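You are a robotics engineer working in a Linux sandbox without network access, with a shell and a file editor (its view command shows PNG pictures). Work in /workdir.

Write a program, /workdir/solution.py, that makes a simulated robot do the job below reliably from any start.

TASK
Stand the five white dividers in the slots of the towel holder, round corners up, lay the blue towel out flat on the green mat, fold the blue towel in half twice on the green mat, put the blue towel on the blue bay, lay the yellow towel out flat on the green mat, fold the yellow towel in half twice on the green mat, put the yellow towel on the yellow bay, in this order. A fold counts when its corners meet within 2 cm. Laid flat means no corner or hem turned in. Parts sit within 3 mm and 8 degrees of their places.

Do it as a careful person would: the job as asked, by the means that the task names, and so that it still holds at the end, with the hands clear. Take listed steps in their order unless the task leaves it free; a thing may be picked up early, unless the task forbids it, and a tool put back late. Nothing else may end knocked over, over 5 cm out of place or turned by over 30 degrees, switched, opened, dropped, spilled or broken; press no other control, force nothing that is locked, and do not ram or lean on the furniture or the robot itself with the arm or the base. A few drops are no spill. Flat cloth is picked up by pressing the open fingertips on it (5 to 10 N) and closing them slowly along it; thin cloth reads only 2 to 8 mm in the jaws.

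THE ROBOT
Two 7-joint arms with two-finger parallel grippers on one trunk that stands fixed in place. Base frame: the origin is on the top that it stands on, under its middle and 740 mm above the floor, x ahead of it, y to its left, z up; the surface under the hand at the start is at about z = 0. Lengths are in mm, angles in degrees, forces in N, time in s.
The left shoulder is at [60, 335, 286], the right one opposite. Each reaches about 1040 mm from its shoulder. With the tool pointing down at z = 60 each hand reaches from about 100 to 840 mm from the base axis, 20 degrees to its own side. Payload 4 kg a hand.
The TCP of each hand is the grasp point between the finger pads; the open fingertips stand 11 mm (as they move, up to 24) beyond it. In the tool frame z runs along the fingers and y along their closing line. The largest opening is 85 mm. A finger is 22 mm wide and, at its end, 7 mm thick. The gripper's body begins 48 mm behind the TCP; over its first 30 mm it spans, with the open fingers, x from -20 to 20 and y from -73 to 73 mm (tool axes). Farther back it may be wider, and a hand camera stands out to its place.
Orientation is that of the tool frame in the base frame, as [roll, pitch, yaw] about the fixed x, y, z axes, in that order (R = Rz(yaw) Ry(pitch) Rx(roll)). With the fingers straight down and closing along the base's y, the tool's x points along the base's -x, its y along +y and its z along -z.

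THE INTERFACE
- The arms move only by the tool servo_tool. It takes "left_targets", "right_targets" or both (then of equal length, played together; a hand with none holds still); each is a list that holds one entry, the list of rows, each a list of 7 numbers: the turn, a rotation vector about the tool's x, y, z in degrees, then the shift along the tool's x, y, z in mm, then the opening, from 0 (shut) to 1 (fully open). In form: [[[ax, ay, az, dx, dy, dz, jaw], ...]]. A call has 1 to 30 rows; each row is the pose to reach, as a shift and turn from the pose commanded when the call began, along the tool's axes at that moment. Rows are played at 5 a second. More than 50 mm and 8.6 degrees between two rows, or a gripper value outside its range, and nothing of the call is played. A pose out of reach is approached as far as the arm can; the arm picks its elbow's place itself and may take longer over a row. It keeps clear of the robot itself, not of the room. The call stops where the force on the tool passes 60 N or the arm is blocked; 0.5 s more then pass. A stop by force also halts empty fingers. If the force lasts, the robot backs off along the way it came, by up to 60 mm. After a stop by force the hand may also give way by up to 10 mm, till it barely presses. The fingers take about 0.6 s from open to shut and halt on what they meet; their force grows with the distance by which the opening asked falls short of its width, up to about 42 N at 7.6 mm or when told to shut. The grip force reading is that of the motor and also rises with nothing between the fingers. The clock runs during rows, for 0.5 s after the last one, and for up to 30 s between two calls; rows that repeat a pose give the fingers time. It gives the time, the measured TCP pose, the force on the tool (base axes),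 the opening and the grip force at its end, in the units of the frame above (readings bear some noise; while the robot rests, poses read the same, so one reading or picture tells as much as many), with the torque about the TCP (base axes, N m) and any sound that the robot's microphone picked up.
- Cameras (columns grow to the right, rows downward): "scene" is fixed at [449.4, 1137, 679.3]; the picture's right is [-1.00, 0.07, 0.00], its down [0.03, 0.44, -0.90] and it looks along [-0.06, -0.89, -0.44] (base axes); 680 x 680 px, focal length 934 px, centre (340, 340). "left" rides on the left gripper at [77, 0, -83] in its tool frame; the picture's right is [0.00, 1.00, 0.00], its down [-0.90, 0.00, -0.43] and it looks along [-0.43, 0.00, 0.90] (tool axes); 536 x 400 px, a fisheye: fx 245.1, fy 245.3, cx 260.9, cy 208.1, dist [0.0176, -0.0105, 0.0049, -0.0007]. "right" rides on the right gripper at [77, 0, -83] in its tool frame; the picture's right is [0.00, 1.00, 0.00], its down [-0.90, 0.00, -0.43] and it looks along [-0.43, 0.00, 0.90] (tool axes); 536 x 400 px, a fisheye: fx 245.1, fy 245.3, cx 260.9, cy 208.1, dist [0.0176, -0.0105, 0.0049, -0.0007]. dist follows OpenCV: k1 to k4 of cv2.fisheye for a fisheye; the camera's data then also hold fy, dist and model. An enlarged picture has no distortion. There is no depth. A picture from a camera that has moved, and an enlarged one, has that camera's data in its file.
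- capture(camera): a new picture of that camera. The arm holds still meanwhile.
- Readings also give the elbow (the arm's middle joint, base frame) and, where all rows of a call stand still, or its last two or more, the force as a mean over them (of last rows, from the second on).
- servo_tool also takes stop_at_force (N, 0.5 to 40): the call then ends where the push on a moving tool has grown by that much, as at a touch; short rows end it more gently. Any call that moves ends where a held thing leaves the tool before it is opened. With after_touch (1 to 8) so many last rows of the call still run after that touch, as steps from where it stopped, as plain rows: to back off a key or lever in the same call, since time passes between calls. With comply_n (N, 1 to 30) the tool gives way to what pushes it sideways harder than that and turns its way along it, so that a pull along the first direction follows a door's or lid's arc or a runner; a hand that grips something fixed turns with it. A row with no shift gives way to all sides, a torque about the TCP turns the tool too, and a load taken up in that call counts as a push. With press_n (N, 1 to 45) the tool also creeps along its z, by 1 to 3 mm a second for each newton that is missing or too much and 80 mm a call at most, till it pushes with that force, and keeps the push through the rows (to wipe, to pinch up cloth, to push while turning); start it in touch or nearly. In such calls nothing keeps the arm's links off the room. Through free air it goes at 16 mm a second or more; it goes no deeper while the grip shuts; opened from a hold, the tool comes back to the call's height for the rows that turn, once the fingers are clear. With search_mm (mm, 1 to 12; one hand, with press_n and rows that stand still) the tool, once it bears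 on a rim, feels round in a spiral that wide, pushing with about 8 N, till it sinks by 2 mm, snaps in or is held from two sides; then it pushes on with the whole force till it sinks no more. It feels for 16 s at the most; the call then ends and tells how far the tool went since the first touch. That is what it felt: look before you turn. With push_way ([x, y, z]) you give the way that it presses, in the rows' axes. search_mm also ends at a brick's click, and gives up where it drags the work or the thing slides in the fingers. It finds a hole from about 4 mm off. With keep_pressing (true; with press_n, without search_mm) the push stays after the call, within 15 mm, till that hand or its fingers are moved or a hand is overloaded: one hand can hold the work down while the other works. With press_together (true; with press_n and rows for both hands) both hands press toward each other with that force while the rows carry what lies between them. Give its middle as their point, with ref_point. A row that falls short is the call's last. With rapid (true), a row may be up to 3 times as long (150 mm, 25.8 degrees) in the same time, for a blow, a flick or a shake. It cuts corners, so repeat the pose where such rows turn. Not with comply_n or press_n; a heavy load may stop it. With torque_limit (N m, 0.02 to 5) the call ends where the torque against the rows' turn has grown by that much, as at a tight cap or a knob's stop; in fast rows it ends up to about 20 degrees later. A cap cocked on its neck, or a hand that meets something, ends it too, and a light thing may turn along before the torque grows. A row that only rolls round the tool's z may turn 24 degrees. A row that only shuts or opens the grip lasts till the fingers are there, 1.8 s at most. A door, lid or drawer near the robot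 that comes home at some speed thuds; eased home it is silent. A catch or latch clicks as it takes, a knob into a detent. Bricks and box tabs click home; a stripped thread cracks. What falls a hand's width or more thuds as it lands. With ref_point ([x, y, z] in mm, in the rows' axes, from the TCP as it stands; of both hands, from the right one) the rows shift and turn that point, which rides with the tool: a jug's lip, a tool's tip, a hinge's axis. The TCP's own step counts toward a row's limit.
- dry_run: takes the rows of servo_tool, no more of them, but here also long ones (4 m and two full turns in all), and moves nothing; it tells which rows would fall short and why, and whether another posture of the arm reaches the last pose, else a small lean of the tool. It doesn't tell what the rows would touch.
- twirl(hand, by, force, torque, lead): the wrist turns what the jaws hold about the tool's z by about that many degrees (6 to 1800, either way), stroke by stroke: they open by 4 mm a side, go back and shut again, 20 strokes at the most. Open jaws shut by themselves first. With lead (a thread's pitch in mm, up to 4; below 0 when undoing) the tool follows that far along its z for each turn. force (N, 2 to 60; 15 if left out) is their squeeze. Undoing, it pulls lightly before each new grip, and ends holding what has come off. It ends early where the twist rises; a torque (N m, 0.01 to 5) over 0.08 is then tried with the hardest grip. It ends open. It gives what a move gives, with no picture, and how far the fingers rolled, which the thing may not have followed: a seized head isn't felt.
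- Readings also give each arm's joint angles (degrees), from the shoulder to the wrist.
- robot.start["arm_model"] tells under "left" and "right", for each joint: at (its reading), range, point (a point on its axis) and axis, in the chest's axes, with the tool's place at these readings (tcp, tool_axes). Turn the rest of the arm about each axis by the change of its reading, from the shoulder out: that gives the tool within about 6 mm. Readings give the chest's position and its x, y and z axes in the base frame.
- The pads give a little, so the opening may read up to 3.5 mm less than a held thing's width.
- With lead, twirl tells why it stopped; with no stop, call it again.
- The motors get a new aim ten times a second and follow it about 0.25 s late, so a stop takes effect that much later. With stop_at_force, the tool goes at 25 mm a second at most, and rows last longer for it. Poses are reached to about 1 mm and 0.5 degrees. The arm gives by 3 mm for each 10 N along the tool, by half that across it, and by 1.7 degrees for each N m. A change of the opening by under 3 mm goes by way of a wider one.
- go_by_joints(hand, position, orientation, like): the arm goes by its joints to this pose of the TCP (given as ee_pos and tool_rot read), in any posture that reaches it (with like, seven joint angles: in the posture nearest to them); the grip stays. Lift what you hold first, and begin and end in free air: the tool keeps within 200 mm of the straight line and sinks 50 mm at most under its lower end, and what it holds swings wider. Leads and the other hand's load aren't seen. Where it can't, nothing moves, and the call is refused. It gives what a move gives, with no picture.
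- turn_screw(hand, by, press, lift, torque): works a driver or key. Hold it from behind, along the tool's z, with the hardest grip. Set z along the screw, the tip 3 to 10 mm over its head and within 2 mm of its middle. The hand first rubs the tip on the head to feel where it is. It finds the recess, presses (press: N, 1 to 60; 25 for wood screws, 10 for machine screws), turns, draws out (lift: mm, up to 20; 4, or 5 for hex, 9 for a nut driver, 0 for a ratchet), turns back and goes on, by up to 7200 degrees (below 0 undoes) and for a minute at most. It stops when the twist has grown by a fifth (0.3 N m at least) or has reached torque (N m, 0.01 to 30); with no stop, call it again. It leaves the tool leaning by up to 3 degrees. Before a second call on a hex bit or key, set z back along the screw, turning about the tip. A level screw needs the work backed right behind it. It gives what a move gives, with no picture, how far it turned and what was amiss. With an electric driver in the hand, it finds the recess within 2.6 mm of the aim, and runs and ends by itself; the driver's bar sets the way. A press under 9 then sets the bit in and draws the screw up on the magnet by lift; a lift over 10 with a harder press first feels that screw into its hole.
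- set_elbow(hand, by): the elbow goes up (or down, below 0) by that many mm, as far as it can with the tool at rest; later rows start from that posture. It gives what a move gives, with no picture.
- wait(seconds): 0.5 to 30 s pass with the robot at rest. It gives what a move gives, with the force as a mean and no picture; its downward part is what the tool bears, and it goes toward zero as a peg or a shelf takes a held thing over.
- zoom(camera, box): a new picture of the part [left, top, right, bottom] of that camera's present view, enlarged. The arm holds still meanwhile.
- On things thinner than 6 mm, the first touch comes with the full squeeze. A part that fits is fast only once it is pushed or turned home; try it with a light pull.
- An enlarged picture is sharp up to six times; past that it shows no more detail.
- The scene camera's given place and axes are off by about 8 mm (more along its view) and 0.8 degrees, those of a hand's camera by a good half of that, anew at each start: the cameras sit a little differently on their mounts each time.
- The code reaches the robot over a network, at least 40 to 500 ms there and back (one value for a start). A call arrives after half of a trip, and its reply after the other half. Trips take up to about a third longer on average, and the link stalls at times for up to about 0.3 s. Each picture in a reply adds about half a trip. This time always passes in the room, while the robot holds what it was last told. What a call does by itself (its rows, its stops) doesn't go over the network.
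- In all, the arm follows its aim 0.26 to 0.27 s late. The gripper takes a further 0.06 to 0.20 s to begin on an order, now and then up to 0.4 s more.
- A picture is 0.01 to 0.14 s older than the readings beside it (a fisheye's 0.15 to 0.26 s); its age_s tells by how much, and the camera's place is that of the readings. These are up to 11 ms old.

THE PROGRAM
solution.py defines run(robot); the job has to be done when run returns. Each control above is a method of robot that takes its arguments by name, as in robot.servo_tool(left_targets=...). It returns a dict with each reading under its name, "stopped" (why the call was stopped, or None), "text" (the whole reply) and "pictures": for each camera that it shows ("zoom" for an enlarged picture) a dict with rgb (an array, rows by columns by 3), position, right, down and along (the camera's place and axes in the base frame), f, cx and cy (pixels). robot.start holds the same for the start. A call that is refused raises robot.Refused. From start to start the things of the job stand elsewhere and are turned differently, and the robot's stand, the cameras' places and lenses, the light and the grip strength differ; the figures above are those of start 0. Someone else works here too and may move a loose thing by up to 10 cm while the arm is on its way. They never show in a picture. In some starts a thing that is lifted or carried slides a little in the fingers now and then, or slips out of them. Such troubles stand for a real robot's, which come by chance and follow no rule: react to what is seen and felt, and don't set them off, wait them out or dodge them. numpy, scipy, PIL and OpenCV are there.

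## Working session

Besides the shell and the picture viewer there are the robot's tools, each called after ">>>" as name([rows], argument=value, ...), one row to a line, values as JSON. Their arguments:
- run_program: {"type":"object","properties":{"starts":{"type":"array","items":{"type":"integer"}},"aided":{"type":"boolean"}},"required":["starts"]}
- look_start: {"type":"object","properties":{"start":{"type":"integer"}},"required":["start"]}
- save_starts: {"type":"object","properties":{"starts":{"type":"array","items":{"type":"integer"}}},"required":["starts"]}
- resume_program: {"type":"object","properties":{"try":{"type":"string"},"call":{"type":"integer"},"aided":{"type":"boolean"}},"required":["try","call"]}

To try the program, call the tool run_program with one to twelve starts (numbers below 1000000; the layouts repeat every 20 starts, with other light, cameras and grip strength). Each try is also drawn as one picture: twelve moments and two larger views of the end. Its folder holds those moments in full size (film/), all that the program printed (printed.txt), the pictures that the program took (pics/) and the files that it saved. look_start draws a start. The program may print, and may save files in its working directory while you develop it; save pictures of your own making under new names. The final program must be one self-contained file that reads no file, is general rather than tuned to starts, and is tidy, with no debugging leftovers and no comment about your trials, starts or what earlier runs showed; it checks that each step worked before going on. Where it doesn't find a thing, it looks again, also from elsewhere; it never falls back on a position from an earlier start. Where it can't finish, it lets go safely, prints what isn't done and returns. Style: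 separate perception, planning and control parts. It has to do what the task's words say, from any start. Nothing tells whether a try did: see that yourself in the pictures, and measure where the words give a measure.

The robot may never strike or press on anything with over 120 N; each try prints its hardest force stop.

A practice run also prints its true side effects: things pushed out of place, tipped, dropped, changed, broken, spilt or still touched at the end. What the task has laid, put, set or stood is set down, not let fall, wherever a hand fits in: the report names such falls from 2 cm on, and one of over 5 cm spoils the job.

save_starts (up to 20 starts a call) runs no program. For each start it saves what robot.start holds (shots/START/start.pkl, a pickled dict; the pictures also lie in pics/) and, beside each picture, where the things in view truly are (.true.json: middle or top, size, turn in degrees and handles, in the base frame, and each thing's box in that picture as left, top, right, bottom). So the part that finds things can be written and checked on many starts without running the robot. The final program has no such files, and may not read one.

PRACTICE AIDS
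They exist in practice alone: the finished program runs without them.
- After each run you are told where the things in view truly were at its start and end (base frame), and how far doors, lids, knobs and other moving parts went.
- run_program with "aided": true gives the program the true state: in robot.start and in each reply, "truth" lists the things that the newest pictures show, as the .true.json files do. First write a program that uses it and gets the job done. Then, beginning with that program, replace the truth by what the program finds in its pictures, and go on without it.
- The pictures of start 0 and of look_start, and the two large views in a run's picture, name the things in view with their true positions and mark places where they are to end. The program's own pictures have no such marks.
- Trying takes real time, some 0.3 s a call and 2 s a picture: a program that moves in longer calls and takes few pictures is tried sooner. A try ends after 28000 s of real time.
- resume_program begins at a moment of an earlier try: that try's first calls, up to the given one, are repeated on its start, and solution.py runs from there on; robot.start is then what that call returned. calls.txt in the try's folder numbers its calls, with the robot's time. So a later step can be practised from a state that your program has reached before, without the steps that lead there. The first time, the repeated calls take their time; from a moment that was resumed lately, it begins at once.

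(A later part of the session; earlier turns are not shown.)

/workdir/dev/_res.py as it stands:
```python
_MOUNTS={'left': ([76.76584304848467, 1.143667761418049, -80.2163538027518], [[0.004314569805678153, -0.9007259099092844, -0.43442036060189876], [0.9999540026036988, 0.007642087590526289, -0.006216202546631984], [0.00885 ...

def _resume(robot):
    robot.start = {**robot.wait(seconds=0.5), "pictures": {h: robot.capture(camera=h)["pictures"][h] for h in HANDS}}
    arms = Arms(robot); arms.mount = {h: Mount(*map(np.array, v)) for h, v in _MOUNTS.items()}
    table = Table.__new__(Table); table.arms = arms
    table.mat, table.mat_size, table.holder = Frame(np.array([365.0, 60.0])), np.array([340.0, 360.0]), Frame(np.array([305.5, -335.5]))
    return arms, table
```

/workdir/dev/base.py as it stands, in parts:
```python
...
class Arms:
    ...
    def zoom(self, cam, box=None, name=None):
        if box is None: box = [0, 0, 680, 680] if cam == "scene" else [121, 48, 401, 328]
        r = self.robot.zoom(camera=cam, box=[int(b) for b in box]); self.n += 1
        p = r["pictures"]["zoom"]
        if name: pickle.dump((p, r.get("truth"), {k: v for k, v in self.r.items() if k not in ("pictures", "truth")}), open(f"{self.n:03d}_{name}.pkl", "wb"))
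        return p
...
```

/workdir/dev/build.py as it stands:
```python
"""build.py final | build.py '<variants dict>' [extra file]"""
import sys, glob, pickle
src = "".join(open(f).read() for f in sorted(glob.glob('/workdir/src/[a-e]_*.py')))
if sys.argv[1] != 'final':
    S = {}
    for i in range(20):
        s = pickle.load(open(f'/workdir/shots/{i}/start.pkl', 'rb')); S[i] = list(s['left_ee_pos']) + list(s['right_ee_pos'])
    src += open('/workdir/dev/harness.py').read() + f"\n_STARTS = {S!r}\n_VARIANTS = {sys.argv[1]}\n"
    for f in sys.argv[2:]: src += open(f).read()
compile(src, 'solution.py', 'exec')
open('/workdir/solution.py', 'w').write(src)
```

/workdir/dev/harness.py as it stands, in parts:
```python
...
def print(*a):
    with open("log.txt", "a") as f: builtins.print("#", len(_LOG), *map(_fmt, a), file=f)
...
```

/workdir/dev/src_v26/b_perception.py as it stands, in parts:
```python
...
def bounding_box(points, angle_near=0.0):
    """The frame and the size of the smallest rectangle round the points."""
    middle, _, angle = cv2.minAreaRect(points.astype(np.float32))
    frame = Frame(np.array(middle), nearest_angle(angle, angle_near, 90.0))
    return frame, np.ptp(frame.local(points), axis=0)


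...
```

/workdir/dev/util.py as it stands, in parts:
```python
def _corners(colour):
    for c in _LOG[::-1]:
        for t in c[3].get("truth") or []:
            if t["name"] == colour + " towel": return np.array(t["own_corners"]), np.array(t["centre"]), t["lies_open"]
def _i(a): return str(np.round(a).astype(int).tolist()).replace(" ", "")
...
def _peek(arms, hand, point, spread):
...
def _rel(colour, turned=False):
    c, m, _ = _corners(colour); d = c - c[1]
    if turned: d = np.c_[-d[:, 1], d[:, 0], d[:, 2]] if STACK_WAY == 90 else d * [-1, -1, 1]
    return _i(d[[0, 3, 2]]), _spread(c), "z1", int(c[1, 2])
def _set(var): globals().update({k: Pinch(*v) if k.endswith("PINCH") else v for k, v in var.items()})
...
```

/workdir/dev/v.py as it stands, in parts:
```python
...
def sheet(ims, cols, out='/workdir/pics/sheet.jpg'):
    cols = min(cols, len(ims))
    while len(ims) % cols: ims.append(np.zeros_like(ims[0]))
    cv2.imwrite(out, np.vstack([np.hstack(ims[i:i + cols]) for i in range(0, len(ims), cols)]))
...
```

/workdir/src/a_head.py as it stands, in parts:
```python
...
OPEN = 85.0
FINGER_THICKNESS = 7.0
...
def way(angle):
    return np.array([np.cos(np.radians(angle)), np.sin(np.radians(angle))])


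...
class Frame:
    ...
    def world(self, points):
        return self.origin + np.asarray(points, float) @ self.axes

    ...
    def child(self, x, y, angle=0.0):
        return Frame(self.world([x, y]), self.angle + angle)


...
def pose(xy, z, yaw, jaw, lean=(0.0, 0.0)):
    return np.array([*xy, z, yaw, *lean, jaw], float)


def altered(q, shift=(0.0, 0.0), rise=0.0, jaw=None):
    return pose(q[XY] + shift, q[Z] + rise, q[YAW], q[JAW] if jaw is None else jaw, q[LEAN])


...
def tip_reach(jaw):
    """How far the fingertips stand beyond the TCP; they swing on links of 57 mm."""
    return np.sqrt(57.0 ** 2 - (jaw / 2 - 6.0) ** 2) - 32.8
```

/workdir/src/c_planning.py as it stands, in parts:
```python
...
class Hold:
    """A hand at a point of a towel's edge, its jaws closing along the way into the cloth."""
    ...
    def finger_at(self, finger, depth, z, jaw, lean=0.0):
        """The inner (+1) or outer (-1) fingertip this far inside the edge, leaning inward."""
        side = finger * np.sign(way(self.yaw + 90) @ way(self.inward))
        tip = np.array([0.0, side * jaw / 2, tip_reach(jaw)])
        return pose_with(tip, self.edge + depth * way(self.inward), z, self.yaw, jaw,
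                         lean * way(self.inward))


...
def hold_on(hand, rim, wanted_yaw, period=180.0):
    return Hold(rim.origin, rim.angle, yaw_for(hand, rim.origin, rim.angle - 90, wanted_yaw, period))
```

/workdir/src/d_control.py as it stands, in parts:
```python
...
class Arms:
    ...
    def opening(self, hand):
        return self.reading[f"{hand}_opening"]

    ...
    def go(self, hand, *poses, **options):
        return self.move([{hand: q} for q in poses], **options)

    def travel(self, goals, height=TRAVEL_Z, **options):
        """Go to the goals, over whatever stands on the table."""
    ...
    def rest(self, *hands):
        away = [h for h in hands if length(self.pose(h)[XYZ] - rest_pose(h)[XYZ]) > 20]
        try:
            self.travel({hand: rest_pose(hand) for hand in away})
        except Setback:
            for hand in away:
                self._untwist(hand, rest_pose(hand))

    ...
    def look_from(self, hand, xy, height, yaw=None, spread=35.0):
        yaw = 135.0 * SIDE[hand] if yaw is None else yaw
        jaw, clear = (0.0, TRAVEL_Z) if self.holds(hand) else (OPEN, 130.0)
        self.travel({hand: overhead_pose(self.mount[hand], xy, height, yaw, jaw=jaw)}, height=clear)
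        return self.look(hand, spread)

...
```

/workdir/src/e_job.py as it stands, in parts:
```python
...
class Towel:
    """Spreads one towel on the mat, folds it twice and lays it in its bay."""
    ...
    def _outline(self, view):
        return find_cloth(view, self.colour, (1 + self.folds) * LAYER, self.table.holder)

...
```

```bash
cd /workdir && cat src/d_control.py && sed -n 1,322p src/e_job.py
```

```text
# ---------------------------------------------------------------------------------------------
# Control
# ---------------------------------------------------------------------------------------------

class Arms:
    """The two arms with their grippers and cameras."""

    def __init__(self, robot):
        self.robot = robot
        self.reading = robot.start
        self.jaw = {hand: min(OPEN, self.opening(hand)) for hand in HANDS}
        self.lens = {hand: robot.start["pictures"][hand] for hand in HANDS}
        self.mount = {}
        for hand, lens in self.lens.items():
            q = self.pose(hand)
            camera = np.column_stack([lens["right"], lens["down"], lens["along"]])
            self.mount[hand] = Mount(tool_axes(q).T @ (lens["position"] - q[XYZ]),
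                                     tool_axes(q).T @ camera)

    def pose(self, hand):
        tcp = np.array(self.reading[f"{hand}_ee_pos"], float)
        axes = Rotation.from_euler("xyz", self.reading[f"{hand}_tool_rot"], degrees=True)
        wrist = self.reading[f"{hand}_joint angles"][6]
        yaw_near = heading(tcp - SHOULDER[hand]) + SIDE[hand] * (180.0 - wrist)
        return pose_from_axes(tcp, axes.as_matrix(), yaw_near, self.jaw[hand])

    def opening(self, hand):
        return self.reading[f"{hand}_opening"]

    def holds(self, hand):
        return self.jaw[hand] == 0 and self.opening(hand) > 0.9

    def move(self, waypoints, step=45.0, insist=True, **options):
        """Go through the waypoints; True if a stop asked for with stop_at_force ended the move."""
        origin = {hand: self.pose(hand) for hand in HANDS if any(hand in w for w in waypoints)}
        rows = rows_through(origin, waypoints, step) if origin else []
        rows = rows_through(origin, [{h: within_reach(h, q) for h, q in row.items()}
                                     for row in rows], 49.0)
        for first in range(0, len(rows), 30):
            batch = rows[first:first + 30]
            targets = {f"{hand}_targets": [[self._row(origin[hand], row[hand]) for row in batch]]
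                       for hand in origin}
            try:
                self.reading = self.robot.servo_tool(**targets, **options)
            except self.robot.Refused as refusal:
                raise Setback(str(refusal)) from refusal
            origin = batch[-1]
            self.jaw.update({hand: q[JAW] for hand, q in origin.items()})
            stopped = self.reading["stopped"]
            if stopped and "stop_at_force" in options and "force" in stopped:
                return True
            if stopped:
                raise Setback(stopped)
        slack = 30.0 if "press_n" in options else 15.0
        for hand, goal in origin.items():
            if length(self.pose(hand)[XYZ] - goal[XYZ]) > slack:
                if not insist:
                    raise Setback(f"the {hand} hand fell short of its goal")
                self.go(hand, goal, step=8.0, insist=False, stop_at_force=10.0)
        return False

    def go(self, hand, *poses, **options):
        return self.move([{hand: q} for q in poses], **options)

    def travel(self, goals, height=TRAVEL_Z, **options):
        """Go to the goals, over whatever stands on the table."""
        paths = {}
        for hand, goal in goals.items():
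            here = self.pose(hand)
            twisted = abs(self.reading[f"{hand}_joint angles"][2]) > 30
            if twisted and here[Z] > TRAVEL_Z and not self.holds(hand):
                self._untwist(hand, here)
            paths[hand] = [altered(here, rise=max(0.0, height - here[Z])),
                           altered(goal, rise=max(0.0, height - goal[Z])), goal]
        self.move(together(paths), **options)

    def squeeze(self, hand, jaw=0.0):
        """Order an opening at once, without easing toward it."""
        self.jaw[hand] = jaw
        self.go(hand, *[self.pose(hand)] * 2)

    def settle(self, hand, goal):
        """Take out what a long move has left of its error."""
        for _ in range(2):
            if np.abs(self.pose(hand)[XYZ] - goal[XYZ]).max() > 0.7:
                self.go(hand, goal, goal)

    def rest(self, *hands):
        away = [h for h in hands if length(self.pose(h)[XYZ] - rest_pose(h)[XYZ]) > 20]
        try:
            self.travel({hand: rest_pose(hand) for hand in away})
        except Setback:
            for hand in away:
                self._untwist(hand, rest_pose(hand))

    def look(self, hand, spread=35.0):
        """A view of what lies straight below the hand's camera, about `spread` degrees each way."""
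        self.reading = self.robot.wait(seconds=0.5)
        q, lens, mount = self.pose(hand), self.lens[hand], self.mount[hand]
        below = -(tool_axes(q) @ mount.axes)[2]
        off_axis = np.arctan2(length(below[:2]), below[2])
        middle = [lens["cx"], lens["cy"]] + lens["f"] * off_axis * unit(below[:2])
        size = np.array(lens["rgb"].shape[1::-1])
        half = min(lens["f"] * np.radians(spread), size.min() / 2)
        middle = np.clip(middle, half, size - half)
        box = [int(round(edge)) for edge in (*(middle - half), *(middle + half))]
        return View(self.robot.zoom(camera=hand, box=box)["pictures"]["zoom"], q, mount)

    def look_from(self, hand, xy, height, yaw=None, spread=35.0):
        yaw = 135.0 * SIDE[hand] if yaw is None else yaw
        jaw, clear = (0.0, TRAVEL_Z) if self.holds(hand) else (OPEN, 130.0)
        self.travel({hand: overhead_pose(self.mount[hand], xy, height, yaw, jaw=jaw)}, height=clear)
        return self.look(hand, spread)

    def _untwist(self, hand, goal):
        """Go to a pose by the joints, ending with the elbow straight over the arm."""
        joints = self.reading[f"{hand}_joint angles"]
        azimuth = heading(goal[XYZ] - SHOULDER[hand])
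        wrist = 180.0 - SIDE[hand] * (goal[YAW] - azimuth)
        like = [-SIDE[hand] * azimuth, 20.0, 0.0, np.clip(joints[3], 60.0, 120.0), 0.0, 70.0, wrist]
        orientation = Rotation.from_matrix(tool_axes(goal)).as_euler("xyz", degrees=True)
        with suppress(self.robot.Refused):
            self.reading = self.robot.go_by_joints(
                hand=hand, position=goal[XYZ].tolist(), orientation=orientation.tolist(),
                like=[float(angle) for angle in like])

    @staticmethod
    def _row(origin, q):
        back = tool_axes(origin).T
        turn = Rotation.from_matrix(back @ tool_axes(q)).as_rotvec(degrees=True)
        shift = back @ (q[XYZ] - origin[XYZ])
        return [float(v) for v in (*turn, *shift, np.clip(q[JAW] / OPEN, 0.0, 1.0))]


# ---------------------------------------------------------------------------------------------
# The job
# ---------------------------------------------------------------------------------------------

def lookouts(hand):
    """Places to look down from, on this hand's side of the table first."""
    return [np.array([x, y * SIDE[hand]]) for x, y in ((440.0, 300.0), (380.0, 0.0),
                                                      (600.0, 380.0), (330.0, 420.0), (600.0, 0.0))]


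class Table:
    """Where the mat and the holder are; finding the mat also calibrates the hand cameras."""

    def __init__(self, arms):
        self.arms = arms
        arms.travel({h: overhead_pose(arms.mount[h], lookouts(h)[0], 480.0, 90.0 * SIDE[h], 0.0)
                     for h in HANDS})
        found = find_mat([arms.look(hand, 40.0) for hand in HANDS])
        if not found:
            raise Setback("the green mat is not in view")
        self.mat, self.mat_size = found
        for hand, other in (HANDS, HANDS[::-1]):
            views = []
            for q in calibration_poses(hand, arms.mount[hand], self.mat):
                arms.move([{hand: q, other: rest_pose(other)}])
                views.append(arms.look(hand, 38.0))
            arms.mount[hand], self.mat, self.mat_size = calibrate(views, arms.mount[hand], *find_mat(views))
            arms.rest(hand)
        self.find_holder()

    def find_holder(self):
        self.holder = self.search("right", find_holder, "towel holder")

    def holder_stayed(self, view):
        """Refresh the holder's place from a view; False if it is not about where it was."""
        before = self.holder
        self.holder = fit_holder(view, before) or before
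        return self.holder is not before and length(self.holder.origin - before.origin) < 8

    def search(self, hand, finder, name):
        for place in lookouts(hand):
            found = finder(self.arms.look_from(hand, place, 450.0, 180.0 * SIDE[hand]))
            if found:
                return found
        raise Setback(f"the {name} is not in view")


class Dividers:
    """Moves the dividers from their stand into the holder's slots with the right hand."""
    hand = "right"

    def __init__(self, arms, table):
        self.arms, self.table = arms, table
        self.places, self.filled = [], []
        self.source = self.lost = None
        self.offset = self.rise = 0.0

    def fill(self, slot):
        """Stand a divider in a slot; one that has slipped may have landed there by itself."""
        for attempt in range(TRIES):
            try:
                divider = self._in_slot(slot) if attempt else None
                proud = self._press_on(divider) if divider else None
                if proud is None:
                    self._take_next()
                elif proud < 2.5 and abs(self.table.holder.child(*slot).local(divider.origin)[1]) < 3.5:
                    self.filled.append(slot)
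                    self.lost = None
                    return
                else:
                    self._take(divider, HOLDER_FLOOR)
                self._insert(slot)
            except Setback as setback:
                print(f"divider: {setback}")
                self._let_go()
        raise Setback("a divider could not be stood in its slot")

    def _take_next(self):
        """Take up the divider that has left the hand, else the next of the stand, else one that lies."""
        if self.lost:
            upright = self._sight(self.lost, STAND_FLOOR)
            seated = [self.table.holder.child(*slot) for slot in self.filled]
            if upright and all(length(upright.origin - other.origin) > 10 for other in seated):
                return self._take(upright, STAND_FLOOR)
            if len(self.places) > 1 and leans_on_neighbour(self._look_along(self.source, STAND_FLOOR), self.source):
                return self._take_from_under()
            lying = self._sight_lying(self.hand, self.lost.origin)
            if lying and off_board(lying.origin, self.table.holder) < DIVIDER_HEIGHT:
                return self._take_lying(lying)
        upright = self._next_in_stand()
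        if upright:
            return self._take(upright, STAND_FLOOR)
        for place in lookouts(self.hand):
            lying = self._sight_lying(self.hand, place)
            if lying:
                return self._take_lying(lying)
        raise Setback("no more dividers are in view")

    def _look_along(self, place, floor):
        self.arms.travel({self.hand: divider_pose(place.child(3.0, 0.0), floor + 72, DIVIDER_JAW)}, height=140.0)
        return self.arms.look(self.hand, 32.0)

    def _sight(self, guess, floor):
        """Look at a place from above and return the frame of the divider that stands there."""
        for _ in range(3):
            found = find_top_edge(self._look_along(guess, floor), guess, floor + DIVIDER_HEIGHT)
            if not found:
                return None
            along, across = np.abs(guess.local(found.origin))
            if along < 6 and across < 2.5 and abs(found.angle - guess.angle) < 2:
                break
            guess = found
        return found

    def _next_in_stand(self):
        for _ in range(2):
            if not self.places:
                stand = self.table.search(self.hand, find_stand, "divider stand")
                self.places = [stand.child(0.0, STAND_PITCH * i) for i in range(-2, 3)]
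            while self.places:
                found = self._sight(self.places[0], STAND_FLOOR)
                if found:
                    self.places = [found.child(0.0, STAND_PITCH * i) for i in range(len(self.places))]
                    self.source = found
                    return found
                self.places.pop(0)
        return None

    def _in_slot(self, slot):
        """The frame of the divider that stands in or on a slot, or None."""
        for _ in range(3):
            view = self._look_along(self.table.holder.child(*slot), HOLDER_FLOOR)
            if self.table.holder_stayed(view):
                return find_top_edge(view, self.table.holder.child(*slot), HOLDER_FLOOR + DIVIDER_HEIGHT)
            self.table.find_holder()
        raise Setback("the holder does not stay in its place")

    def _press_on(self, divider):
        """Press lightly on a divider in the holder: how far it stands proud, or None if nothing is there."""
        arms = self.arms
        top = pose(divider.origin, HOLDER_FLOOR + DIVIDER_HEIGHT + tip_reach(0.0), divider.angle - 180, 0.0)
        arms.go(self.hand, altered(top, rise=18), step=15.0)
        touched = arms.go(self.hand, altered(top, rise=-5), step=3.0, stop_at_force=3.0)
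        proud = arms.pose(self.hand)[Z] - top[Z]
        arms.go(self.hand, altered(top, rise=30, jaw=DIVIDER_JAW))
        print("seated", touched, proud)
        return proud if touched else None

    def _grip(self, above, grip):
        arms, hand = self.arms, self.hand
        arms.go(hand, above, step=20.0)
        if arms.go(hand, grip, step=5.0, stop_at_force=4.0):
            raise Setback("the fingers met something on their way down")
        arms.settle(hand, grip)
        arms.go(hand, *[altered(grip, jaw=0.0)] * 3)
        if not 2.0 < arms.opening(hand) < 9.0:
            arms.squeeze(hand, DIVIDER_JAW)
            self.lost = None
            raise Setback("no divider between the fingers")

    def _take(self, divider, floor):
        """Grip and lift a standing divider, noting how far off its middle it is held."""
        grip = divider_pose(divider, floor, DIVIDER_JAW)
        self._grip(altered(grip, rise=45), grip)
        held = self.arms.pose(self.hand)
        self.offset, self.rise = divider.local(held[XY])[0], 0.0
        self.arms.go(self.hand, altered(held, rise=TRAVEL_Z - held[Z]), step=20.0)

    def _insert(self, slot):
        arms, hand, table = self.arms, self.hand, self.table
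        for _ in range(4):
            arms.travel({hand: divider_pose(table.holder.child(*slot), TRAVEL_Z - DIVIDER_HELD, 0.0)}, step=35.0)
            if not table.holder_stayed(arms.look(hand, 36.0)):
                table.find_holder()
            elif self._lower(table.holder.child(*slot).child(self.offset, 0.0), HOLDER_FLOOR + self.rise):
                self._open(hand)
                return
        raise Setback("it does not go into its slot")

    def _lower(self, aim, floor):
        """Lower the held divider into a slot; False if it does not go in."""
        arms, hand = self.arms, self.hand
        above = divider_pose(aim, floor + 30, 0.0)
        if arms.go(hand, above, step=5.0, stop_at_force=6.0):
            return False
        arms.settle(hand, above)
        arms.go(hand, divider_pose(aim, floor - 5, 0.0), step=3.0, stop_at_force=5.0)
        print("seat", arms.pose(hand)[Z] - DIVIDER_HELD - floor)
        return arms.pose(hand)[Z] - DIVIDER_HELD < floor + 4 or self._feel_in(aim, floor)

    def _feel_in(self, aim, floor):
        """Dip one corner into the slot, slide it to the slot's end, then lower the other corner."""
        arms, hand, tilt = self.arms, self.hand, 6.0
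        clear = arms.pose(hand)[Z] - DIVIDER_HELD + 18
        arms.go(hand, divider_pose(aim, clear, 0.0), divider_pose(aim, clear, 0.0, tilt, -5.0), step=8.0)
        arms.go(hand, divider_pose(aim, floor - 8, 0.0, tilt, -5.0), step=3.0, stop_at_force=4.0)
        low = arms.pose(hand)[Z] - divider_pose(aim, 0.0, 0.0, tilt)[Z] + 2.5
        arms.go(hand, divider_pose(aim, low, 0.0, tilt, -5.0))
        touched = arms.go(hand, divider_pose(aim, low, 0.0, tilt, 7.0), step=0.6, stop_at_force=1.5)
        shift = (arms.pose(hand)[XY] - divider_pose(aim, 0.0, 0.0, tilt)[XY]) @ way(aim.angle) - 0.3
        print("feel", low, touched, shift)
        if touched:
            level = ((low, tilt), (low, 0.0), (low - 10, 0.0))
            arms.go(hand, *[divider_pose(aim, z, 0.0, angle, shift) for z, angle in level], step=2.0, stop_at_force=7.0)
        return touched

    def _open(self, hand):
        """Open a hand where it is and note that place for finding the divider again."""
        here = self.arms.pose(hand)
        self.lost = Frame(here[XY], here[YAW] - 180 * SIDE[hand])
        self.arms.squeeze(hand, np.clip(self.arms.opening(hand) + 20, DIVIDER_JAW, OPEN))

    def _let_go(self):
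        """Set down what a hand still holds: an upright divider in the stand, a flat one on the mat."""
        arms = self.arms
        for hand in HANDS:
            with suppress(Setback):
                if arms.holds(hand) and not all(map(arms.holds, HANDS)):
                    if arms.opening(hand) > DIVIDER_JAW:
                        self._lay_on_mat(hand, 180.0 * SIDE[hand])
                    else:
                        arms.travel({hand: divider_pose(self.source, TRAVEL_Z - DIVIDER_HELD, 0.0)}, step=35.0)
                        self._lower(self.source, STAND_FLOOR + self.rise)
            with suppress(Setback):
                if arms.jaw[hand] == 0:
                    self._open(hand)
        arms.rest("left")

    def _take_from_under(self):
        """Take the divider that a slipped one leans on, righting that one on the way."""
        arms, hand = self.arms, self.hand
        top = self._sight(self.source.child(0.0, STAND_PITCH + 10), STAND_FLOOR)
        if not top:
            raise Setback("the divider that it leans on is not in view")
        above, grip, *away = righting_path(top, self.source)
        self._grip(above, grip)
        self.source, self.offset, self.rise = self.source.child(0.0, STAND_PITCH), 0.0, SHALLOW
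        arms.go(hand, *away, step=5.0)

    def _sight_lying(self, hand, place):
        """Look round a place for a divider that lies flat, then at it from close by."""
        for height in (430.0, 270.0):
            found = find_lying(self.arms.look_from(hand, place, height, 180.0 * SIDE[hand]))
            if not found:
                return None
            place = found.origin
        print("lying", found.origin, found.z, found.angle, found.lean)
        return found

    def _grip_across(self, hand, plate, places):
        """Grip a lying divider by its long edges and lift it; returns the hand's yaw against it."""
        arms = self.arms
        yaw = yaw_for(hand, plate.origin, plate.angle, 180.0 * SIDE[hand])
        arms.travel({hand: plate_pose(plate, yaw, places[0], 90, OPEN)})
        for along in places:
            near = plate_pose(plate, yaw, along, 15, OPEN)
            if arms.go(hand, near, step=5.0, stop_at_force=4.0):
                continue
            arms.settle(hand, near)
            arms.go(hand, plate_pose(plate, yaw, along, -10, OPEN), step=2.0, stop_at_force=2.5)
            gap = 15.5 - length(arms.pose(hand)[XYZ] - near[XYZ])
            if gap < 0:
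                break
            arms.go(hand, near)
        else:
            self._drag_clear(hand, plate, yaw)
            raise Setback("there is no room for the fingers beside it")
        snug = plate_pose(plate, yaw, along, gap, DIVIDER_HEIGHT - 9)
        arms.go(hand, altered(snug, jaw=OPEN), snug, snug)
        print("across", gap, arms.opening(hand))
        if arms.opening(hand) < DIVIDER_HEIGHT - 6:
            raise Setback("the fingers missed its edges")
        arms.squeeze(hand)
        arms.go(hand, altered(snug, rise=TRAVEL_Z - 50 - snug[Z], jaw=0.0), step=15.0)
        return yaw - plate.angle

    def _drag_clear(self, hand, plate, yaw):
        """Draw a lying divider sideways under the fingertips, away from the nearest slot."""
        arms = self.arms
        slots = np.array([self.source.origin, *(self.table.holder.child(*slot).origin for slot in SLOTS)])
        side = max((-1, 1), key=lambda s: length(slots - plate.world([0.0, 45.0 * s])).min())
        low = pose(plate.origin, plate.z + tip_reach(0.0) - 6, yaw, 0.0)
        arms.go(hand, altered(low, rise=30, jaw=OPEN), altered(low, rise=30), step=15.0)
        arms.go(hand, low, step=3.0, stop_at_force=3.0)
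        here = arms.pose(hand)
        there = altered(here, 22.0 * side * plate.axes[1])
        arms.go(hand, here, here, there, step=2.0, press_n=5.0)
        arms.go(hand, altered(there, rise=40, jaw=DIVIDER_JAW))

    def _lay_on_mat(self, hand, yaw):
        arms = self.arms
        low = pose(self.table.mat.origin, tip_reach(DIVIDER_HEIGHT), yaw, 0.0)
        arms.travel({hand: altered(low, rise=30)}, height=TRAVEL_Z - 50, step=25.0)
        arms.go(hand, low, step=2.0, stop_at_force=5.0)
        self._open(hand)

    def _take_lying(self, plate):
        """Lay a divider on the mat, where the left hand takes it and holds its top edge out to the right."""
        arms, mat = self.arms, self.table.mat
        yaw = self._grip_across("right", plate, (0.0, -30.0, 30.0, -OFF_MIDDLE, OFF_MIDDLE)) + mat.angle + 180
        self._lay_on_mat("right", yaw_for("right", mat.origin, yaw, -180.0, 360.0))
        arms.rest("right")
        found = self._sight_lying("left", mat.origin)
        if not found or abs(nearest_angle(found.angle - mat.angle, 180.0) - 180) > 45:
            raise Setback("it does not lie on the mat as it was laid")
        self._grip_across("left", Plate(found.origin, found.angle, DIVIDER_THICKNESS / 2), (-OFF_MIDDLE,))
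        place = mat.child(50.0, -30.0)
        arms.travel({"left": handover_pose("left", place, 0.0),
                     "right": handover_pose("right", place, DIVIDER_JAW, 70.0)}, step=25.0)
        arms.settle("left", handover_pose("left", place, 0.0))
        if arms.go("right", handover_pose("right", place, DIVIDER_JAW), step=5.0, stop_at_force=4.0):
            raise Setback("the right hand's fingers met its edge")
        arms.squeeze("right")
        print("handover", arms.opening("right"), arms.reading["right_ft_force"])
        if not arms.holds("right"):
            raise Setback("the right hand missed it")
        self._open("left")
        arms.go("left", handover_pose("left", place, OPEN, 90.0), step=15.0)
        arms.rest("left")
        self.offset = self.rise = 0.0
```

```bash
cd /workdir && cat dev/x_doe2.py && cat dev/x_drag.py && cat dev/r.sh dev/l.sh && cat dev/util.py
```

```text
def _stack_path(hold, P):
    path = []
    for jaw in np.r_[np.ones(4), np.linspace(1.0, 0.0, P["rows"]), np.zeros(2)] * min(P["depth"] + 10.0, OPEN):
        gap = max(jaw, 18.0)
        lean = min(P["lean"], np.degrees(np.arcsin(P["h"] / (gap + FINGER_THICKNESS))))
        path.append(altered(hold.finger_at(1, P["depth"], 14, gap, lean), jaw=max(jaw, P["shut"])))
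    return path
def _carry(arms, cloth, P, bay=None):
    hand, depth, j = "right", P["depth"], P["shut"]
    box, size = bounding_box(cloth.points, 90)
    hold = hold_on(hand, box.child(-size[0] / 2, P["bias"]), -180.0)
    path = _stack_path(hold, P)
    arms.travel({hand: altered(path[0], rise=30)}, height=60.0); arms.go(hand, *path[:2], step=10.0)
    arms.go(hand, *path, press_n=P["press"]); w = arms.opening(hand); zt = arms.pose(hand)[Z] - path[-1][Z] + 14
    hang = size[0] - depth + 25
    goal, floor, up = Hold(np.array([445.0 - P["bias"], -78.0]), 90.0, -180.0), 0.0, 25
    if bay: goal, floor, up = Hold(bay.world([-76.0, P["bias"]]), bay.angle, hold.yaw + nearest_angle(bay.angle - hold.inward, -90.0)), 12.0, 95
    at = lambda x, z, jaw=j, lean=0.0: goal.finger_at(1, x, z + floor, jaw, lean)
    arms.go(hand, hold.finger_at(1, depth + 10, 55, j, P["lean"]), hold.finger_at(1, hang, hang, j), hold.finger_at(1, hang, hang + up + floor, j), *[at(140, hang + up)] * 2, at(140, hang), step=18.0)
    end = depth - P["drag"]
    arms.go(hand, at(140, hang - 15), at(110, hang - 40), at(end, 30), step=9.0)
    z = P["rz"]
    if z > 25: arms.go(hand, at(end + 4, 32, 50.0), at(end + 4, 32, 50.0), at(end - 30, 38, 50.0), at(end - 30, 70, 50.0), step=5.0)
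    else:
        arms.go(hand, at(end, z), altered(at(end, z), jaw=12.0), at(end + 9, z, 18.0), at(end + 9, z, 30.0), at(end + 9, z + 1, 50.0), at(end + 9, z + 1, 70.0), at(end + 9, z + 1, OPEN),
                at(end + 9, 30, OPEN), at(end - 5, 35, OPEN), at(end - 5, 60, OPEN), step=4.0)
    return w, zt
def _see(arms, towel):
    return towel._outline(arms.look_from("right", np.array([445.0, -5.0]), 260.0, -180.0, 30.0))
_P0 = dict(depth=72, h=11, lean=20, press=9.0, bias=-18, rows=15, shut=0.0, drag=0, rz=14)
def _custom_run(robot):
    import random
    rnd = random.Random(str(robot.start["left_ee_pos"]) + str(SEED))
    arms = Arms(robot); table = Table(arms)
    class T(Towel):
        def _fold_once(self, cloth):
            c, mid, _ = _corners(self.colour)
            self.order = [int(((c - mid)[:, :2] @ q).argmax()) for q in ((1, -1), (-1, -1), (-1, 1), (1, 1))]
            super()._fold_once(cloth)
        def _put_away(self, cloth):
            arms.rest("left")
            rel = lambda: (lambda c: (c[1:] - c[0])[:, :2])(_corners(self.colour)[0][self.order])
            for k in range(CARRIES + 1):
                var = {k: rnd.choice(v) for k, v in CDOE.items()}; a = rel()
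                last = k == CARRIES or np.abs(a).max() > 28
                w = _carry(arms, cloth, {**_P0, **var}, table.holder.child(*BAYS[self.colour]) if last else None)
                if last: self._look_at_bay()
                else: cloth = _see(arms, self)
                b = rel()[:, ::-1] * [-1, 1] if last else rel()
                print("CARRY", repr(dict(var, k=k, bay=int(last), par=self.order[0] % 2, w=round(float(w[0]), 1), zt=round(float(w[1]), 1), a=a.tolist(), b=b.tolist())))
                if last: return
    for colour in ("blue", "yellow"):
        var = {k: rnd.choice(v) for k, v in DOE.items()}; g = globals(); g.update(var)
        g["FOLD_PINCH"] = Pinch(1, var.get("cdepth", 42), 8, var.get("clean", 5), 1.0); g["CORNER_LAID"] = var.get("cdepth", 42)
        g["END_PINCH"] = Pinch(2, var.get("edepth", 46), var.get("epress", 8), var.get("elean", 10), 4.5); g["END_LAID"] = var.get("edepth", 46) - ELAID
        print("DOE", repr(var))
        try: T(arms, table, colour).finish()
        except Setback as e: print("Stopping", e); return
def _stroke(arms, hand, start, shift, z, press, yaw):
    q = pose(start, z + tip_reach(0.0), yaw, 0.0)
    arms.travel({hand: altered(q, rise=30)}, height=100.0)
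    arms.go(hand, altered(q, rise=2), step=8.0)
    if press:
        arms.go(hand, *[q] * 5, altered(q, shift), altered(q, shift), step=2.5, press_n=press)
    else:
        arms.go(hand, q, q, altered(q, shift), altered(q, shift), step=2.5)
    print("stroke tip", arms.pose(hand)[Z] - tip_reach(0.0), arms.reading[hand + "_ft_force"])
    arms.go(hand, altered(arms.pose(hand), rise=30), step=10.0)
def _custom_run(robot):
    _set(V)
    arms, table = _resume(robot)
    towel = Towel(arms, table, "blue"); towel.folds = 2; towel.place = np.array([460.0, -20.0])
    def show(tag):
        cloth = towel._survey(); print(tag, *_rel("blue"), _i(_corners("blue")[0][1]), _i(_corners("blue")[1])); return cloth
    cloth = show("quarter")
    for inset, shift, press in (((-30, 50), (0, -10), 1.0), ((-30, 50), (0, -10), 3.0), ((-30, 50), (0, 10), 1.5), ((-30, 40), (8, 0), 1.5)):
        c = cloth.quad(0.0)[1]
        _stroke(arms, "left", c + inset, np.array(shift, float), 24, press, 180.0)
        cloth = show(f"{shift} {press}")
#!/bin/sh
# r.sh script 'V'
cd /workdir; python3 dev/build.py "{\"all\":{\"V\":$2}}" dev/_res.py dev/util.py dev/$1.py
#!/bin/sh
cd /workdir; for d in $(ls -d runs/* | tail -${1:-1}); do echo $d; grep -v -E "neat|real|^ +[~^]+$|^  File" $d/log.txt | cut -c1-200; done
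def _corners(colour):
    for c in _LOG[::-1]:
        for t in c[3].get("truth") or []:
            if t["name"] == colour + " towel": return np.array(t["own_corners"]), np.array(t["centre"]), t["lies_open"]
def _i(a): return str(np.round(a).astype(int).tolist()).replace(" ", "")
def _spread(c): return int(max(length(a - b) for a in c[:, :2] for b in c[:, :2])), int(max(length(a - b) for a in c for b in c))
def _peek(arms, hand, point, spread):
    arms.reading = arms.robot.wait(seconds=0.5)
    q, lens, mount = arms.pose(hand), arms.lens[hand], arms.mount[hand]
    d = unit(np.asarray(point) - q[XYZ] - tool_axes(q) @ mount.place) @ (tool_axes(q) @ mount.axes)
    off = np.arctan2(length(d[:2]), d[2])
    middle = [lens["cx"], lens["cy"]] + lens["f"] * off * unit(d[:2])
    size = np.array([536, 400]); half = min(lens["f"] * np.radians(spread), 200)
    middle = np.clip(middle, half, size - half)
    arms.robot.zoom(camera=hand, box=[int(round(e)) for e in (*(middle - half), *(middle + half))])
def _side(arms, hand, point, yaw, spread=22, z=75, back=70):
    arms.travel({hand: pose(np.array(point[:2]) - back * way(yaw), z, yaw, OPEN, 38 * way(yaw))}, height=130.0)
    _peek(arms, hand, point, spread)
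def _rel(colour, turned=False):
    c, m, _ = _corners(colour); d = c - c[1]
    if turned: d = np.c_[-d[:, 1], d[:, 0], d[:, 2]] if STACK_WAY == 90 else d * [-1, -1, 1]
    return _i(d[[0, 3, 2]]), _spread(c), "z1", int(c[1, 2])
def _set(var): globals().update({k: Pinch(*v) if k.endswith("PINCH") else v for k, v in var.items()})
def _far(arms, y, spread=32, x=505):
    arms.travel({"left": pose([x + 55, y], 28, 180, OPEN, 20 * way(180))}, height=100.0)
    _peek(arms, "left", [x, y, 10], spread)
```

```bash
cd /workdir && cat > dev/x_top.py <<'EOF'
def _custom_run(robot):
    _set(V)
    arms, table = _resume(robot)
    towel = Towel(arms, table, "blue"); towel.folds = 2; towel.place = np.array([460.0, -20.0])
    arms.rest("left"); hand = "right"
    def show(tag):
        cloth = towel._outline(arms.look_from("right", np.array([445.0, -5.0]), 260.0, -180.0, 30.0))
        print(tag, *_rel("blue"), _i(_corners("blue")[0][1]), _i(_corners("blue")[1])); return cloth
    cloth = show("quarter")
    for yaw, jaw0, press, off, rpress in CASES:
        box, size = bounding_box(cloth.points, 0)
        place = box.world(off); yaw = yaw + box.angle
        at = lambda z, jaw: pose(place, z + tip_reach(jaw), yaw, jaw)
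        arms.travel({hand: at(50, jaw0)}, height=60.0); arms.go(hand, at(14, jaw0), step=8.0)
        jaws = np.r_[np.full(4, jaw0), np.linspace(jaw0, 0.0, 18), 0.0, 0.0]
        arms.go(hand, *[altered(at(14, max(j, 25)), jaw=j) for j in jaws], press_n=press)
        here = arms.pose(hand); w = arms.opening(hand)
        print("pinch", w, here[Z] - tip_reach(w))
        arms.go(hand, altered(here, rise=100), altered(here, rise=100), step=10.0)
        robot.zoom(camera="scene", box=[150, 230, 350, 430])
        print("aloft", arms.opening(hand), *_rel("blue"))
        arms.go(hand, altered(here, rise=3), step=8.0)
        z = here[Z] - tip_reach(w)
        jaws = np.r_[0, 0, 0, np.linspace(w, jaw0, 14), jaw0]
        arms.go(hand, *[altered(at(z + 2, max(j, w)), jaw=j) for j in jaws], press_n=rpress)
        arms.go(hand, at(60, jaw0), step=10.0)
        cloth = show(f"{yaw:.0f} {jaw0} {press}")
EOF
sh dev/r.sh x_top '{"CASES":[[-90,85,8,[0,0],4],[-180,85,8,[0,0],4]]}'
```

```text
(no output)
```

>>> resume_program(try="050_start13", call=111, aided=true)

```text
start 13: the program ran to its end; ended at 360 s after 29 calls; force stops 0; side effects: none; picture: runs/070_start13/film.png
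truly, at the start (base frame, mm): white divider middle [625.0, -400.0, 44.0], turned 14.0 degrees; white divider middle [615.0, -359.0, 44.0], turned 14.0 degrees; white divider middle [604.0, -319.0, 44.0], turned 14.0 degrees; white divider middle [594.0, -278.0, 44.0], turned 14.0 degrees; white divider middle [583.0, -237.0, 44.0], turned 14.0 degrees; blue towel middle [281.0, 348.0, 23.0], its own corners [[221.0, 386.0, 3.0], [297.0, 330.0, 4.0], [364.0, 234.0, 12.0], [226.0, 411.0, 38.0]], 27% lying open; green mat top [365.0, 60.0, 0.0], turned -90.0 degrees; blue bay top [305.0, -237.0, 12.0], turned -90.0 degrees; yellow towel middle [481.0, 348.0, 23.0], its own corners [[421.0, 386.0, 3.0], [497.0, 330.0, 4.0], [566.0, 236.0, 12.0], [426.0, 409.0, 37.0]], 27% lying open; yellow bay top [305.0, -433.0, 12.0], turned -90.0 degrees; divider stand middle [604.0, -319.0, 9.0], turned 14.0 degrees; wooden towel holder middle [315.0, -335.0, 13.0], turned -90.0 degrees
truly, at the end (base frame, mm): white divider middle [625.0, -400.0, 44.0], turned 14.0 degrees; white divider middle [615.0, -359.0, 44.0], turned 14.0 degrees; white divider middle [604.0, -319.0, 44.0], turned 14.0 degrees; white divider middle [594.0, -278.0, 44.0], turned 14.0 degrees; white divider middle [583.0, -237.0, 44.0], turned 14.0 degrees; blue towel middle [460.0, -18.0, 20.0], its own corners [[440.0, -37.0, 3.0], [529.0, -67.0, 12.0], [533.0, -73.0, 3.0], [492.0, -65.0, 3.0]], 21% lying open; green mat top [365.0, 60.0, 0.0], turned -90.0 degrees; blue bay top [305.0, -237.0, 12.0], turned -90.0 degrees; yellow towel middle [481.0, 348.0, 23.0], its own corners [[421.0, 386.0, 3.0], [497.0, 330.0, 4.0], [566.0, 236.0, 12.0], [426.0, 409.0, 37.0]], 27% lying open; yellow bay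 top [305.0, -433.0, 12.0], turned -90.0 degrees; wooden towel holder middle [315.0, -335.0, 13.0], turned -90.0 degrees; divider stand middle [604.0, -319.0, 9.0], turned 14.0 degrees
```

```bash
cd /workdir && sh dev/l.sh; ls runs/070*/pics
```

```text
runs/070_start13
# 0 variant 19 {'V': {'CASES': [[-90, 85, 8, [0, 0], 4], [-180, 85, 8, [0, 0], 4]]}}
# 7 quarter [[1,0,-18],[1,-7,-12],[3,-1,-7]] [7 18] z1 21 [518,-73,21] [455,-12,13]
# 10 pinch 21.3 14.3
# 12 aloft 19.9 [[-30,-1,-36],[-13,-10,-22],[-13,-3,-17]] [30 46] z1 93
# 18 -91 85 8 [[-64,-3,-9],[-35,-7,-9],[3,7,-9]] [67 67] z1 12 [522,-66,12] [457,-13,22]
# 21 pinch 23.3 18.9
# 23 aloft 20.7 [[-80,31,-41],[-26,0,-34],[2,-4,-15]] [89 95] z1 99
# 29 -177 85 8 [[-89,30,-9],[-37,2,-9],[4,-6,-9]] [99 99] z1 12 [529,-67,12] [460,-18,20]
143_zoom.json
143_zoom.png
145_left.json
145_left.png
146_right.json
146_right.png
150_zoom.json
150_zoom.png
156_zoom.json
156_zoom.png
163_zoom.json
163_zoom.png
169_zoom.json
169_zoom.png
175_zoom.json
175_zoom.png
```

```bash
cd /workdir && python3 -c "
from PIL import Image
import glob
fs=[f'runs/070_start13/pics/{n}_zoom.png' for n in (150,156,163)]
S=Image.new('RGB',(1200,400))
for i,f in enumerate(fs): S.paste(Image.open(f).resize((400,400)),(400*i,0))
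S.save('pics/sheet.jpg')"
```

```text
(no output)
```

View /workdir/pics/sheet.jpg

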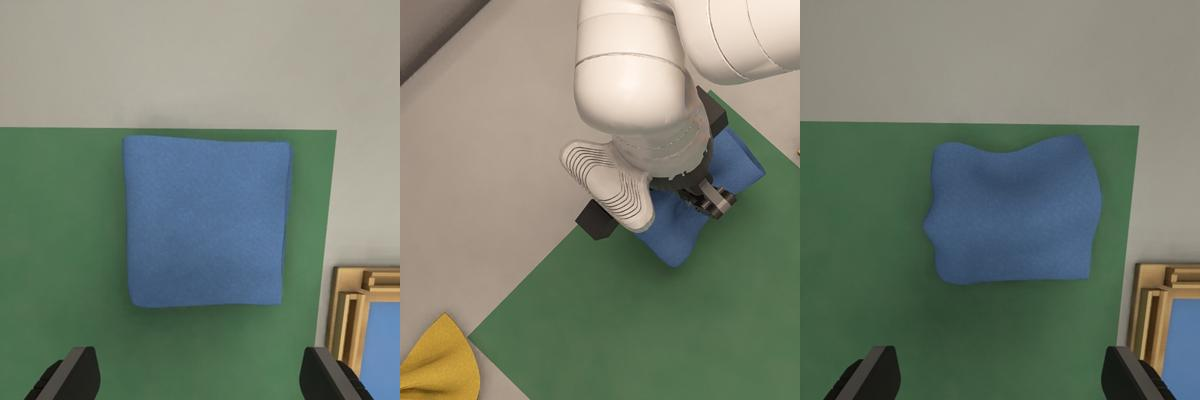

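```bash
cd /workdir && cat dev/o_car2.py | head -40; python3 dev/o_car2.py 068 | cut -c1-170 | head -60
```

```text
import sys; sys.path.insert(0,'/workdir/dev'); from o_car import *
C=[c for r in sys.argv[1:] for c in carries(r)]
def modes(q):
    q=np.array(q); (x2,y2),(x3,y3),(x4,y4)=q
    return [x2,x3-x4,x4,y2+y3-y4,y4,y3-y2]
names=['x21','x34','x41','S','y41','y32']
A=np.array([modes(c['a']) for c in C]); B=np.array([modes(c['b']) for c in C])
F={'depth':lambda c:(c['depth']-68)/6,'press':lambda c:(c['press']-12.5)/3.5,'lean':lambda c:(c['lean']-19)/7,'bias':lambda c:(c['bias']+9)/9,'free':lambda c:(c['rz']==32)*2-1.,'drag':lambda c:(c['drag']-5)/5}
X=np.array([[f(c) for f in F.values()] for c in C])
print('      const own  other',*F)
for i,n in enumerate(names):
    j={0:1,1:0,2:0,3:4,4:5,5:4}[i]
    M=np.c_[np.ones(len(C)),A[:,i],A[:,j],X]; w=np.linalg.lstsq(M,B[:,i],rcond=None)[0]; r=B[:,i]-M@w
    print(n,' '.join('%.2f'%x for x in w),'res %.1f'%r.std(),'| first a: %.1f sd %.1f'%(A[[c['k']==0 for c in C],i].mean(),A[[c['k']==0 for c in C],i].std()),' b: %.1f sd %.1f'%(B[:,i].mean(),B[:,i].std()), ' sd by level',*['%.1f/%.1f'%(r[X[:,k]<0].std(),r[X[:,k]>0].std()) for k in range(6)])
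      const own  other depth press lean bias free drag
x21 -2.56 0.73 0.01 -1.78 -0.19 -0.42 -0.19 -0.74 -1.21 res 4.4 | first a: 0.3 sd 4.3  b: -3.9 sd 7.2  sd by level 3.8/5.0 4.5/4.4 4.6/4.2 2.8/5.7 4.0/5.1 2.8/5.6
x34 -1.70 1.02 -0.03 -0.60 0.11 0.39 -0.27 -0.14 -0.61 res 2.8 | first a: -1.1 sd 6.5  b: -4.2 sd 8.0  sd by level 2.8/2.9 2.8/2.9 2.9/2.7 2.6/3.1 2.8/2.8 2.8/2.9
x41 -1.34 0.94 -0.13 -1.57 -0.22 -0.64 1.10 -2.15 -0.40 res 4.0 | first a: -2.8 sd 4.0  b: -3.2 sd 8.0  sd by level 3.9/4.1 3.9/4.1 4.0/4.0 3.9/4.1 4.4/3.1 3.8/4.1
S -9.95 0.75 0.04 -0.57 0.11 0.53 -1.76 -1.52 0.20 res 5.9 | first a: -15.3 sd 5.6  b: -25.8 sd 9.5  sd by level 6.4/5.2 5.2/6.6 4.9/6.8 5.9/5.9 6.2/5.3 5.2/6.5
y41 0.68 0.88 0.05 -0.93 0.12 -1.52 0.91 -1.20 -0.36 res 5.7 | first a: 3.6 sd 7.2  b: 5.9 sd 9.7  sd by level 5.9/5.4 5.6/5.8 5.0/6.4 5.2/6.2 6.0/5.1 5.9/5.5
y32 1.77 0.85 -0.03 -0.10 0.21 -0.34 0.03 0.12 -0.65 res 4.8 | first a: 0.3 sd 7.5  b: 5.1 sd 8.5  sd by level 4.7/4.8 3.7/5.7 3.9/5.6 5.0/4.5 5.2/3.9 4.7/4.9
```

```bash
cd /workdir && ls dev | tr '\n' ' '; for f in $(grep -l -E "STACK_WAY|spine" runs/*/log.txt | head -12); do echo $f; grep -v -E "neat|real|pinch" $f | cut -c1-190 | head -6; done
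```

```text
_res.py base.py build.py cal011.pkl cal_test.py cal_test2.py cal_test3.py cal_test4.py doe.py ed.py ev.sh fd.py fs.py harness.py hook.py l.sh mk_res.py o_bay.py o_boot.py o_car.py o_car2.py o_cor.py o_cor2.py o_end.py o_f1.py o_kite.py o_lying.py o_pair.py o_quad.py o_reg.py off.py ptest.py pw.sh r.sh sheet.py show.sh src_v22 src_v23 src_v24 src_v25 src_v26 tr.py tw.py util.py v.py x_away.py x_away2.py x_carry.py x_carry2.py x_carry3.py x_chain.py x_closed.py x_cycle.py x_doe.py x_doe2.py x_drag.py x_drop.py x_feel.py x_fold2.py x_iron.py x_ly.py x_page.py x_pinch.py x_pinch2.py x_post.py x_rec.py x_room.py x_sect.py x_side.py x_soft.py x_str.py x_top.py x_tuck.py runs/017_start1/log.txt
# 0 variant 1 {'SLOTS': ()}
# 56 state [[169.7 378.6] [361.7 233.7] [364.6 358.4] [250.8 428.6]] 142.3 [1.7 3.1 3.7 8.0 9.0]
# 59 corner [[363.6 236.1] 129.1 1.4]
# 68 rim [[369.0 -6.2] 68.3 inf]
# 73 width 244.0 282.4 False [204.6 -109.3]
# 84 state [[301.6 51.1] [534.1 -82.9] [600.9 32.5] [423.4 285.8]] 239.8 [0.9 1.3 1.3 2.6]
runs/017_start2/log.txt
# 0 variant 2 {'SLOTS': ()}
# 56 state [[169.9 373.0] [361.8 234.1] [364.7 357.4] [246.6 427.9]] 142.2 [1.7 3.2 3.3 4.5 8.5 9.1]
# 59 corner [[363.8 235.4] 128.9 1.4]
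# 68 rim [[361.1 -26.2] 59.4 inf]
# 73 width 257.0 291.5 False [200.6 -121.4]
# 84 state [[307.4 51.3] [532.6 -90.3] [594.4 20.1] [421.4 285.3]] 235.0 [1.0 1.1 1.2 4.1 5.2]
runs/017_start5/log.txt
# 0 variant 5 {'SLOTS': ()}
# 55 state [[170.0 377.4] [360.9 233.4] [364.9 358.6] [246.9 428.2]] 142.5 [1.8 3.1 3.4 4.6 7.3 9.9]
# 58 corner [[363.1 235.6] 129.1 1.4]
# 67 rim [[368.8 -13.5] 56.1 inf]
# 72 width 244.7 270.7 True [202.3 -123.9]
# 80 state [[290.7 61.4] [504.5 -99.1] [595.3 36.7] [430.4 281.1]] 247.0 [0.8 1.4 1.5 3.4 5.7]
runs/029_start20/log.txt
# 0 variant 19 {'V': {'edge': 'spine'}}
# 7 quarter [[-6,-2,6],[-6,-13,8],[-5,0,29]] [14 29] z1 3
# 16 lifting [[-6,-1,5],[-5,-13,8],[-1,5,23]] [18 23] tipz 47.4 11.8 [460,-29,31]
# 19 hanging [[-9,-17,15],[-16,-20,11],[0,-32,47]] [32 56] tipz 129.0 11.8 [458,-63,94]
# 23 laid [[-4,-30,9],[-11,-35,13],[8,-2,32]] [38 42] tipz 17.2 11.8 [461,-27,20]
# 26 opened [[-3,-31,7],[-10,-36,11],[8,-3,32]] [37 43] tipz 15.8 44.9 [461,-27,17]
runs/040_start10/log.txt
# 0 variant 5 {'V': {'shut': (9, 17, 26), 'STACK_WAY': 90, 'STACK_BIAS': -22, 'STACK_PINCH': (4, 67, 7, 20)}}
# 18 half [[-8,-2,5],[3,-14,16]]
# 26 quarter [[-8,-2,5],[-8,92,1],[0,127,11]] [129 129]
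# 39 bay [[9,-13,4],[-92,-11,6],[-128,-5,16]] [137 137]
runs/044_start20/log.txt
# 0 variant 19 {'V': {'STACK_WAY': 90, 'STACK_BIAS': 5, 'STACK_PINCH': (4, 67, 7, 18)}}
# 7 quarter [[-6,-2,6],[-6,-13,8],[-5,0,29]] [14 29] z1 3
# 19 bay [[-1,-1,6],[0,-8,11],[6,12,26]] [20 29] z1 15 [298,-237,24]
```

```bash
cd /workdir && cat > dev/x_spine.py <<'EOF'
def _stack_path(hold, P):
    path = []
    for jaw in np.r_[np.ones(4), np.linspace(1.0, 0.0, 15), np.zeros(2)] * min(P["depth"] + 10.0, OPEN):
        gap = max(jaw, 18.0)
        lean = min(P["lean"], np.degrees(np.arcsin(11 / (gap + FINGER_THICKNESS))))
        path.append(altered(hold.finger_at(1, P["depth"], 14, gap, lean), jaw=jaw))
    return path
def _custom_run(robot):
    _set(V)
    arms, table = _resume(robot)
    towel = Towel(arms, table, "blue"); towel.folds = 2
    hand = "right"; at0 = [np.array([455.0, -12.0])]
    def show(tag):
        cloth = towel._outline(arms.look_from("right", at0[0], 260.0, -180.0, 30.0))
        print(tag, *_rel("blue"), _i(_corners("blue")[0][1]), _i(_corners("blue")[1])); return cloth
    def peek(tag, p):
        if SIDE_VIEW:
            _peek(arms, "left", p, 22); print(" ", tag, arms.opening(hand), *_rel("blue"))
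    cloth = show("quarter")
    arms.travel({"left": pose([620, 140], 60, 20, OPEN, 48 * way(200))}, height=130.0) if SIDE_VIEW else arms.rest("left")
    for case in CASES:
        P = {**dict(depth=55, lean=15, press=9, run=150, bias=0, rz=15), **case}; depth = P["depth"]
        box, size = bounding_box(cloth.points, -90)
        hold = hold_on(hand, box.child(-size[0] / 2, P["bias"]), -180.0)
        path = _stack_path(hold, P)
        arms.travel({hand: altered(path[0], rise=30)}, height=60.0); arms.go(hand, *path[:2], step=10.0)
        arms.go(hand, *path, press_n=P["press"]); print("pinch", arms.opening(hand))
        peek("pinched", [*at0[0], 30])
        hang = size[0] - depth + 25
        goal = Hold(np.array([445.0 + P["bias"], 60.0]), -90.0, -180.0)
        at = lambda x, z, jaw=0.0, lean=0.0: goal.finger_at(1, x, z, jaw, lean)
        arms.go(hand, hold.finger_at(1, depth + 10, 55, 0, P["lean"]), hold.finger_at(1, hang, hang, 0), hold.finger_at(1, hang, hang + 25, 0), *[at(depth + P["run"], hang + 15)] * 2, step=18.0)
        peek("hanging", [445, 60 - depth - P["run"], 60])
        arms.go(hand, at(depth + P["run"] / 2, hang - 30), step=12.0)
        peek("landing", [445, -70, 50])
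        arms.go(hand, at(depth + 15, 30), at(depth, 20), step=12.0)
        peek("laid", [445, -12, 30])
        z = P["rz"]
        arms.go(hand, at(depth, z), altered(at(depth, z), jaw=12.0), at(depth + 9, z, 18.0), at(depth + 9, z, 30.0), at(depth + 9, z + 1, 50.0), at(depth + 9, z + 1, 70.0), at(depth + 9, z + 1, OPEN),
                at(depth + 9, 30, OPEN), at(depth - 5, 35, OPEN), at(depth - 5, 60, OPEN), step=4.0)
        peek("released", [445, -12, 30])
        at0[0] = np.array([445.0, -12.0])
        cloth = show(str(case))
EOF
sh dev/r.sh x_spine '{"SIDE_VIEW":1,"CASES":[{"run":130},{"run":130}]}'
```

```text
(no output)
```

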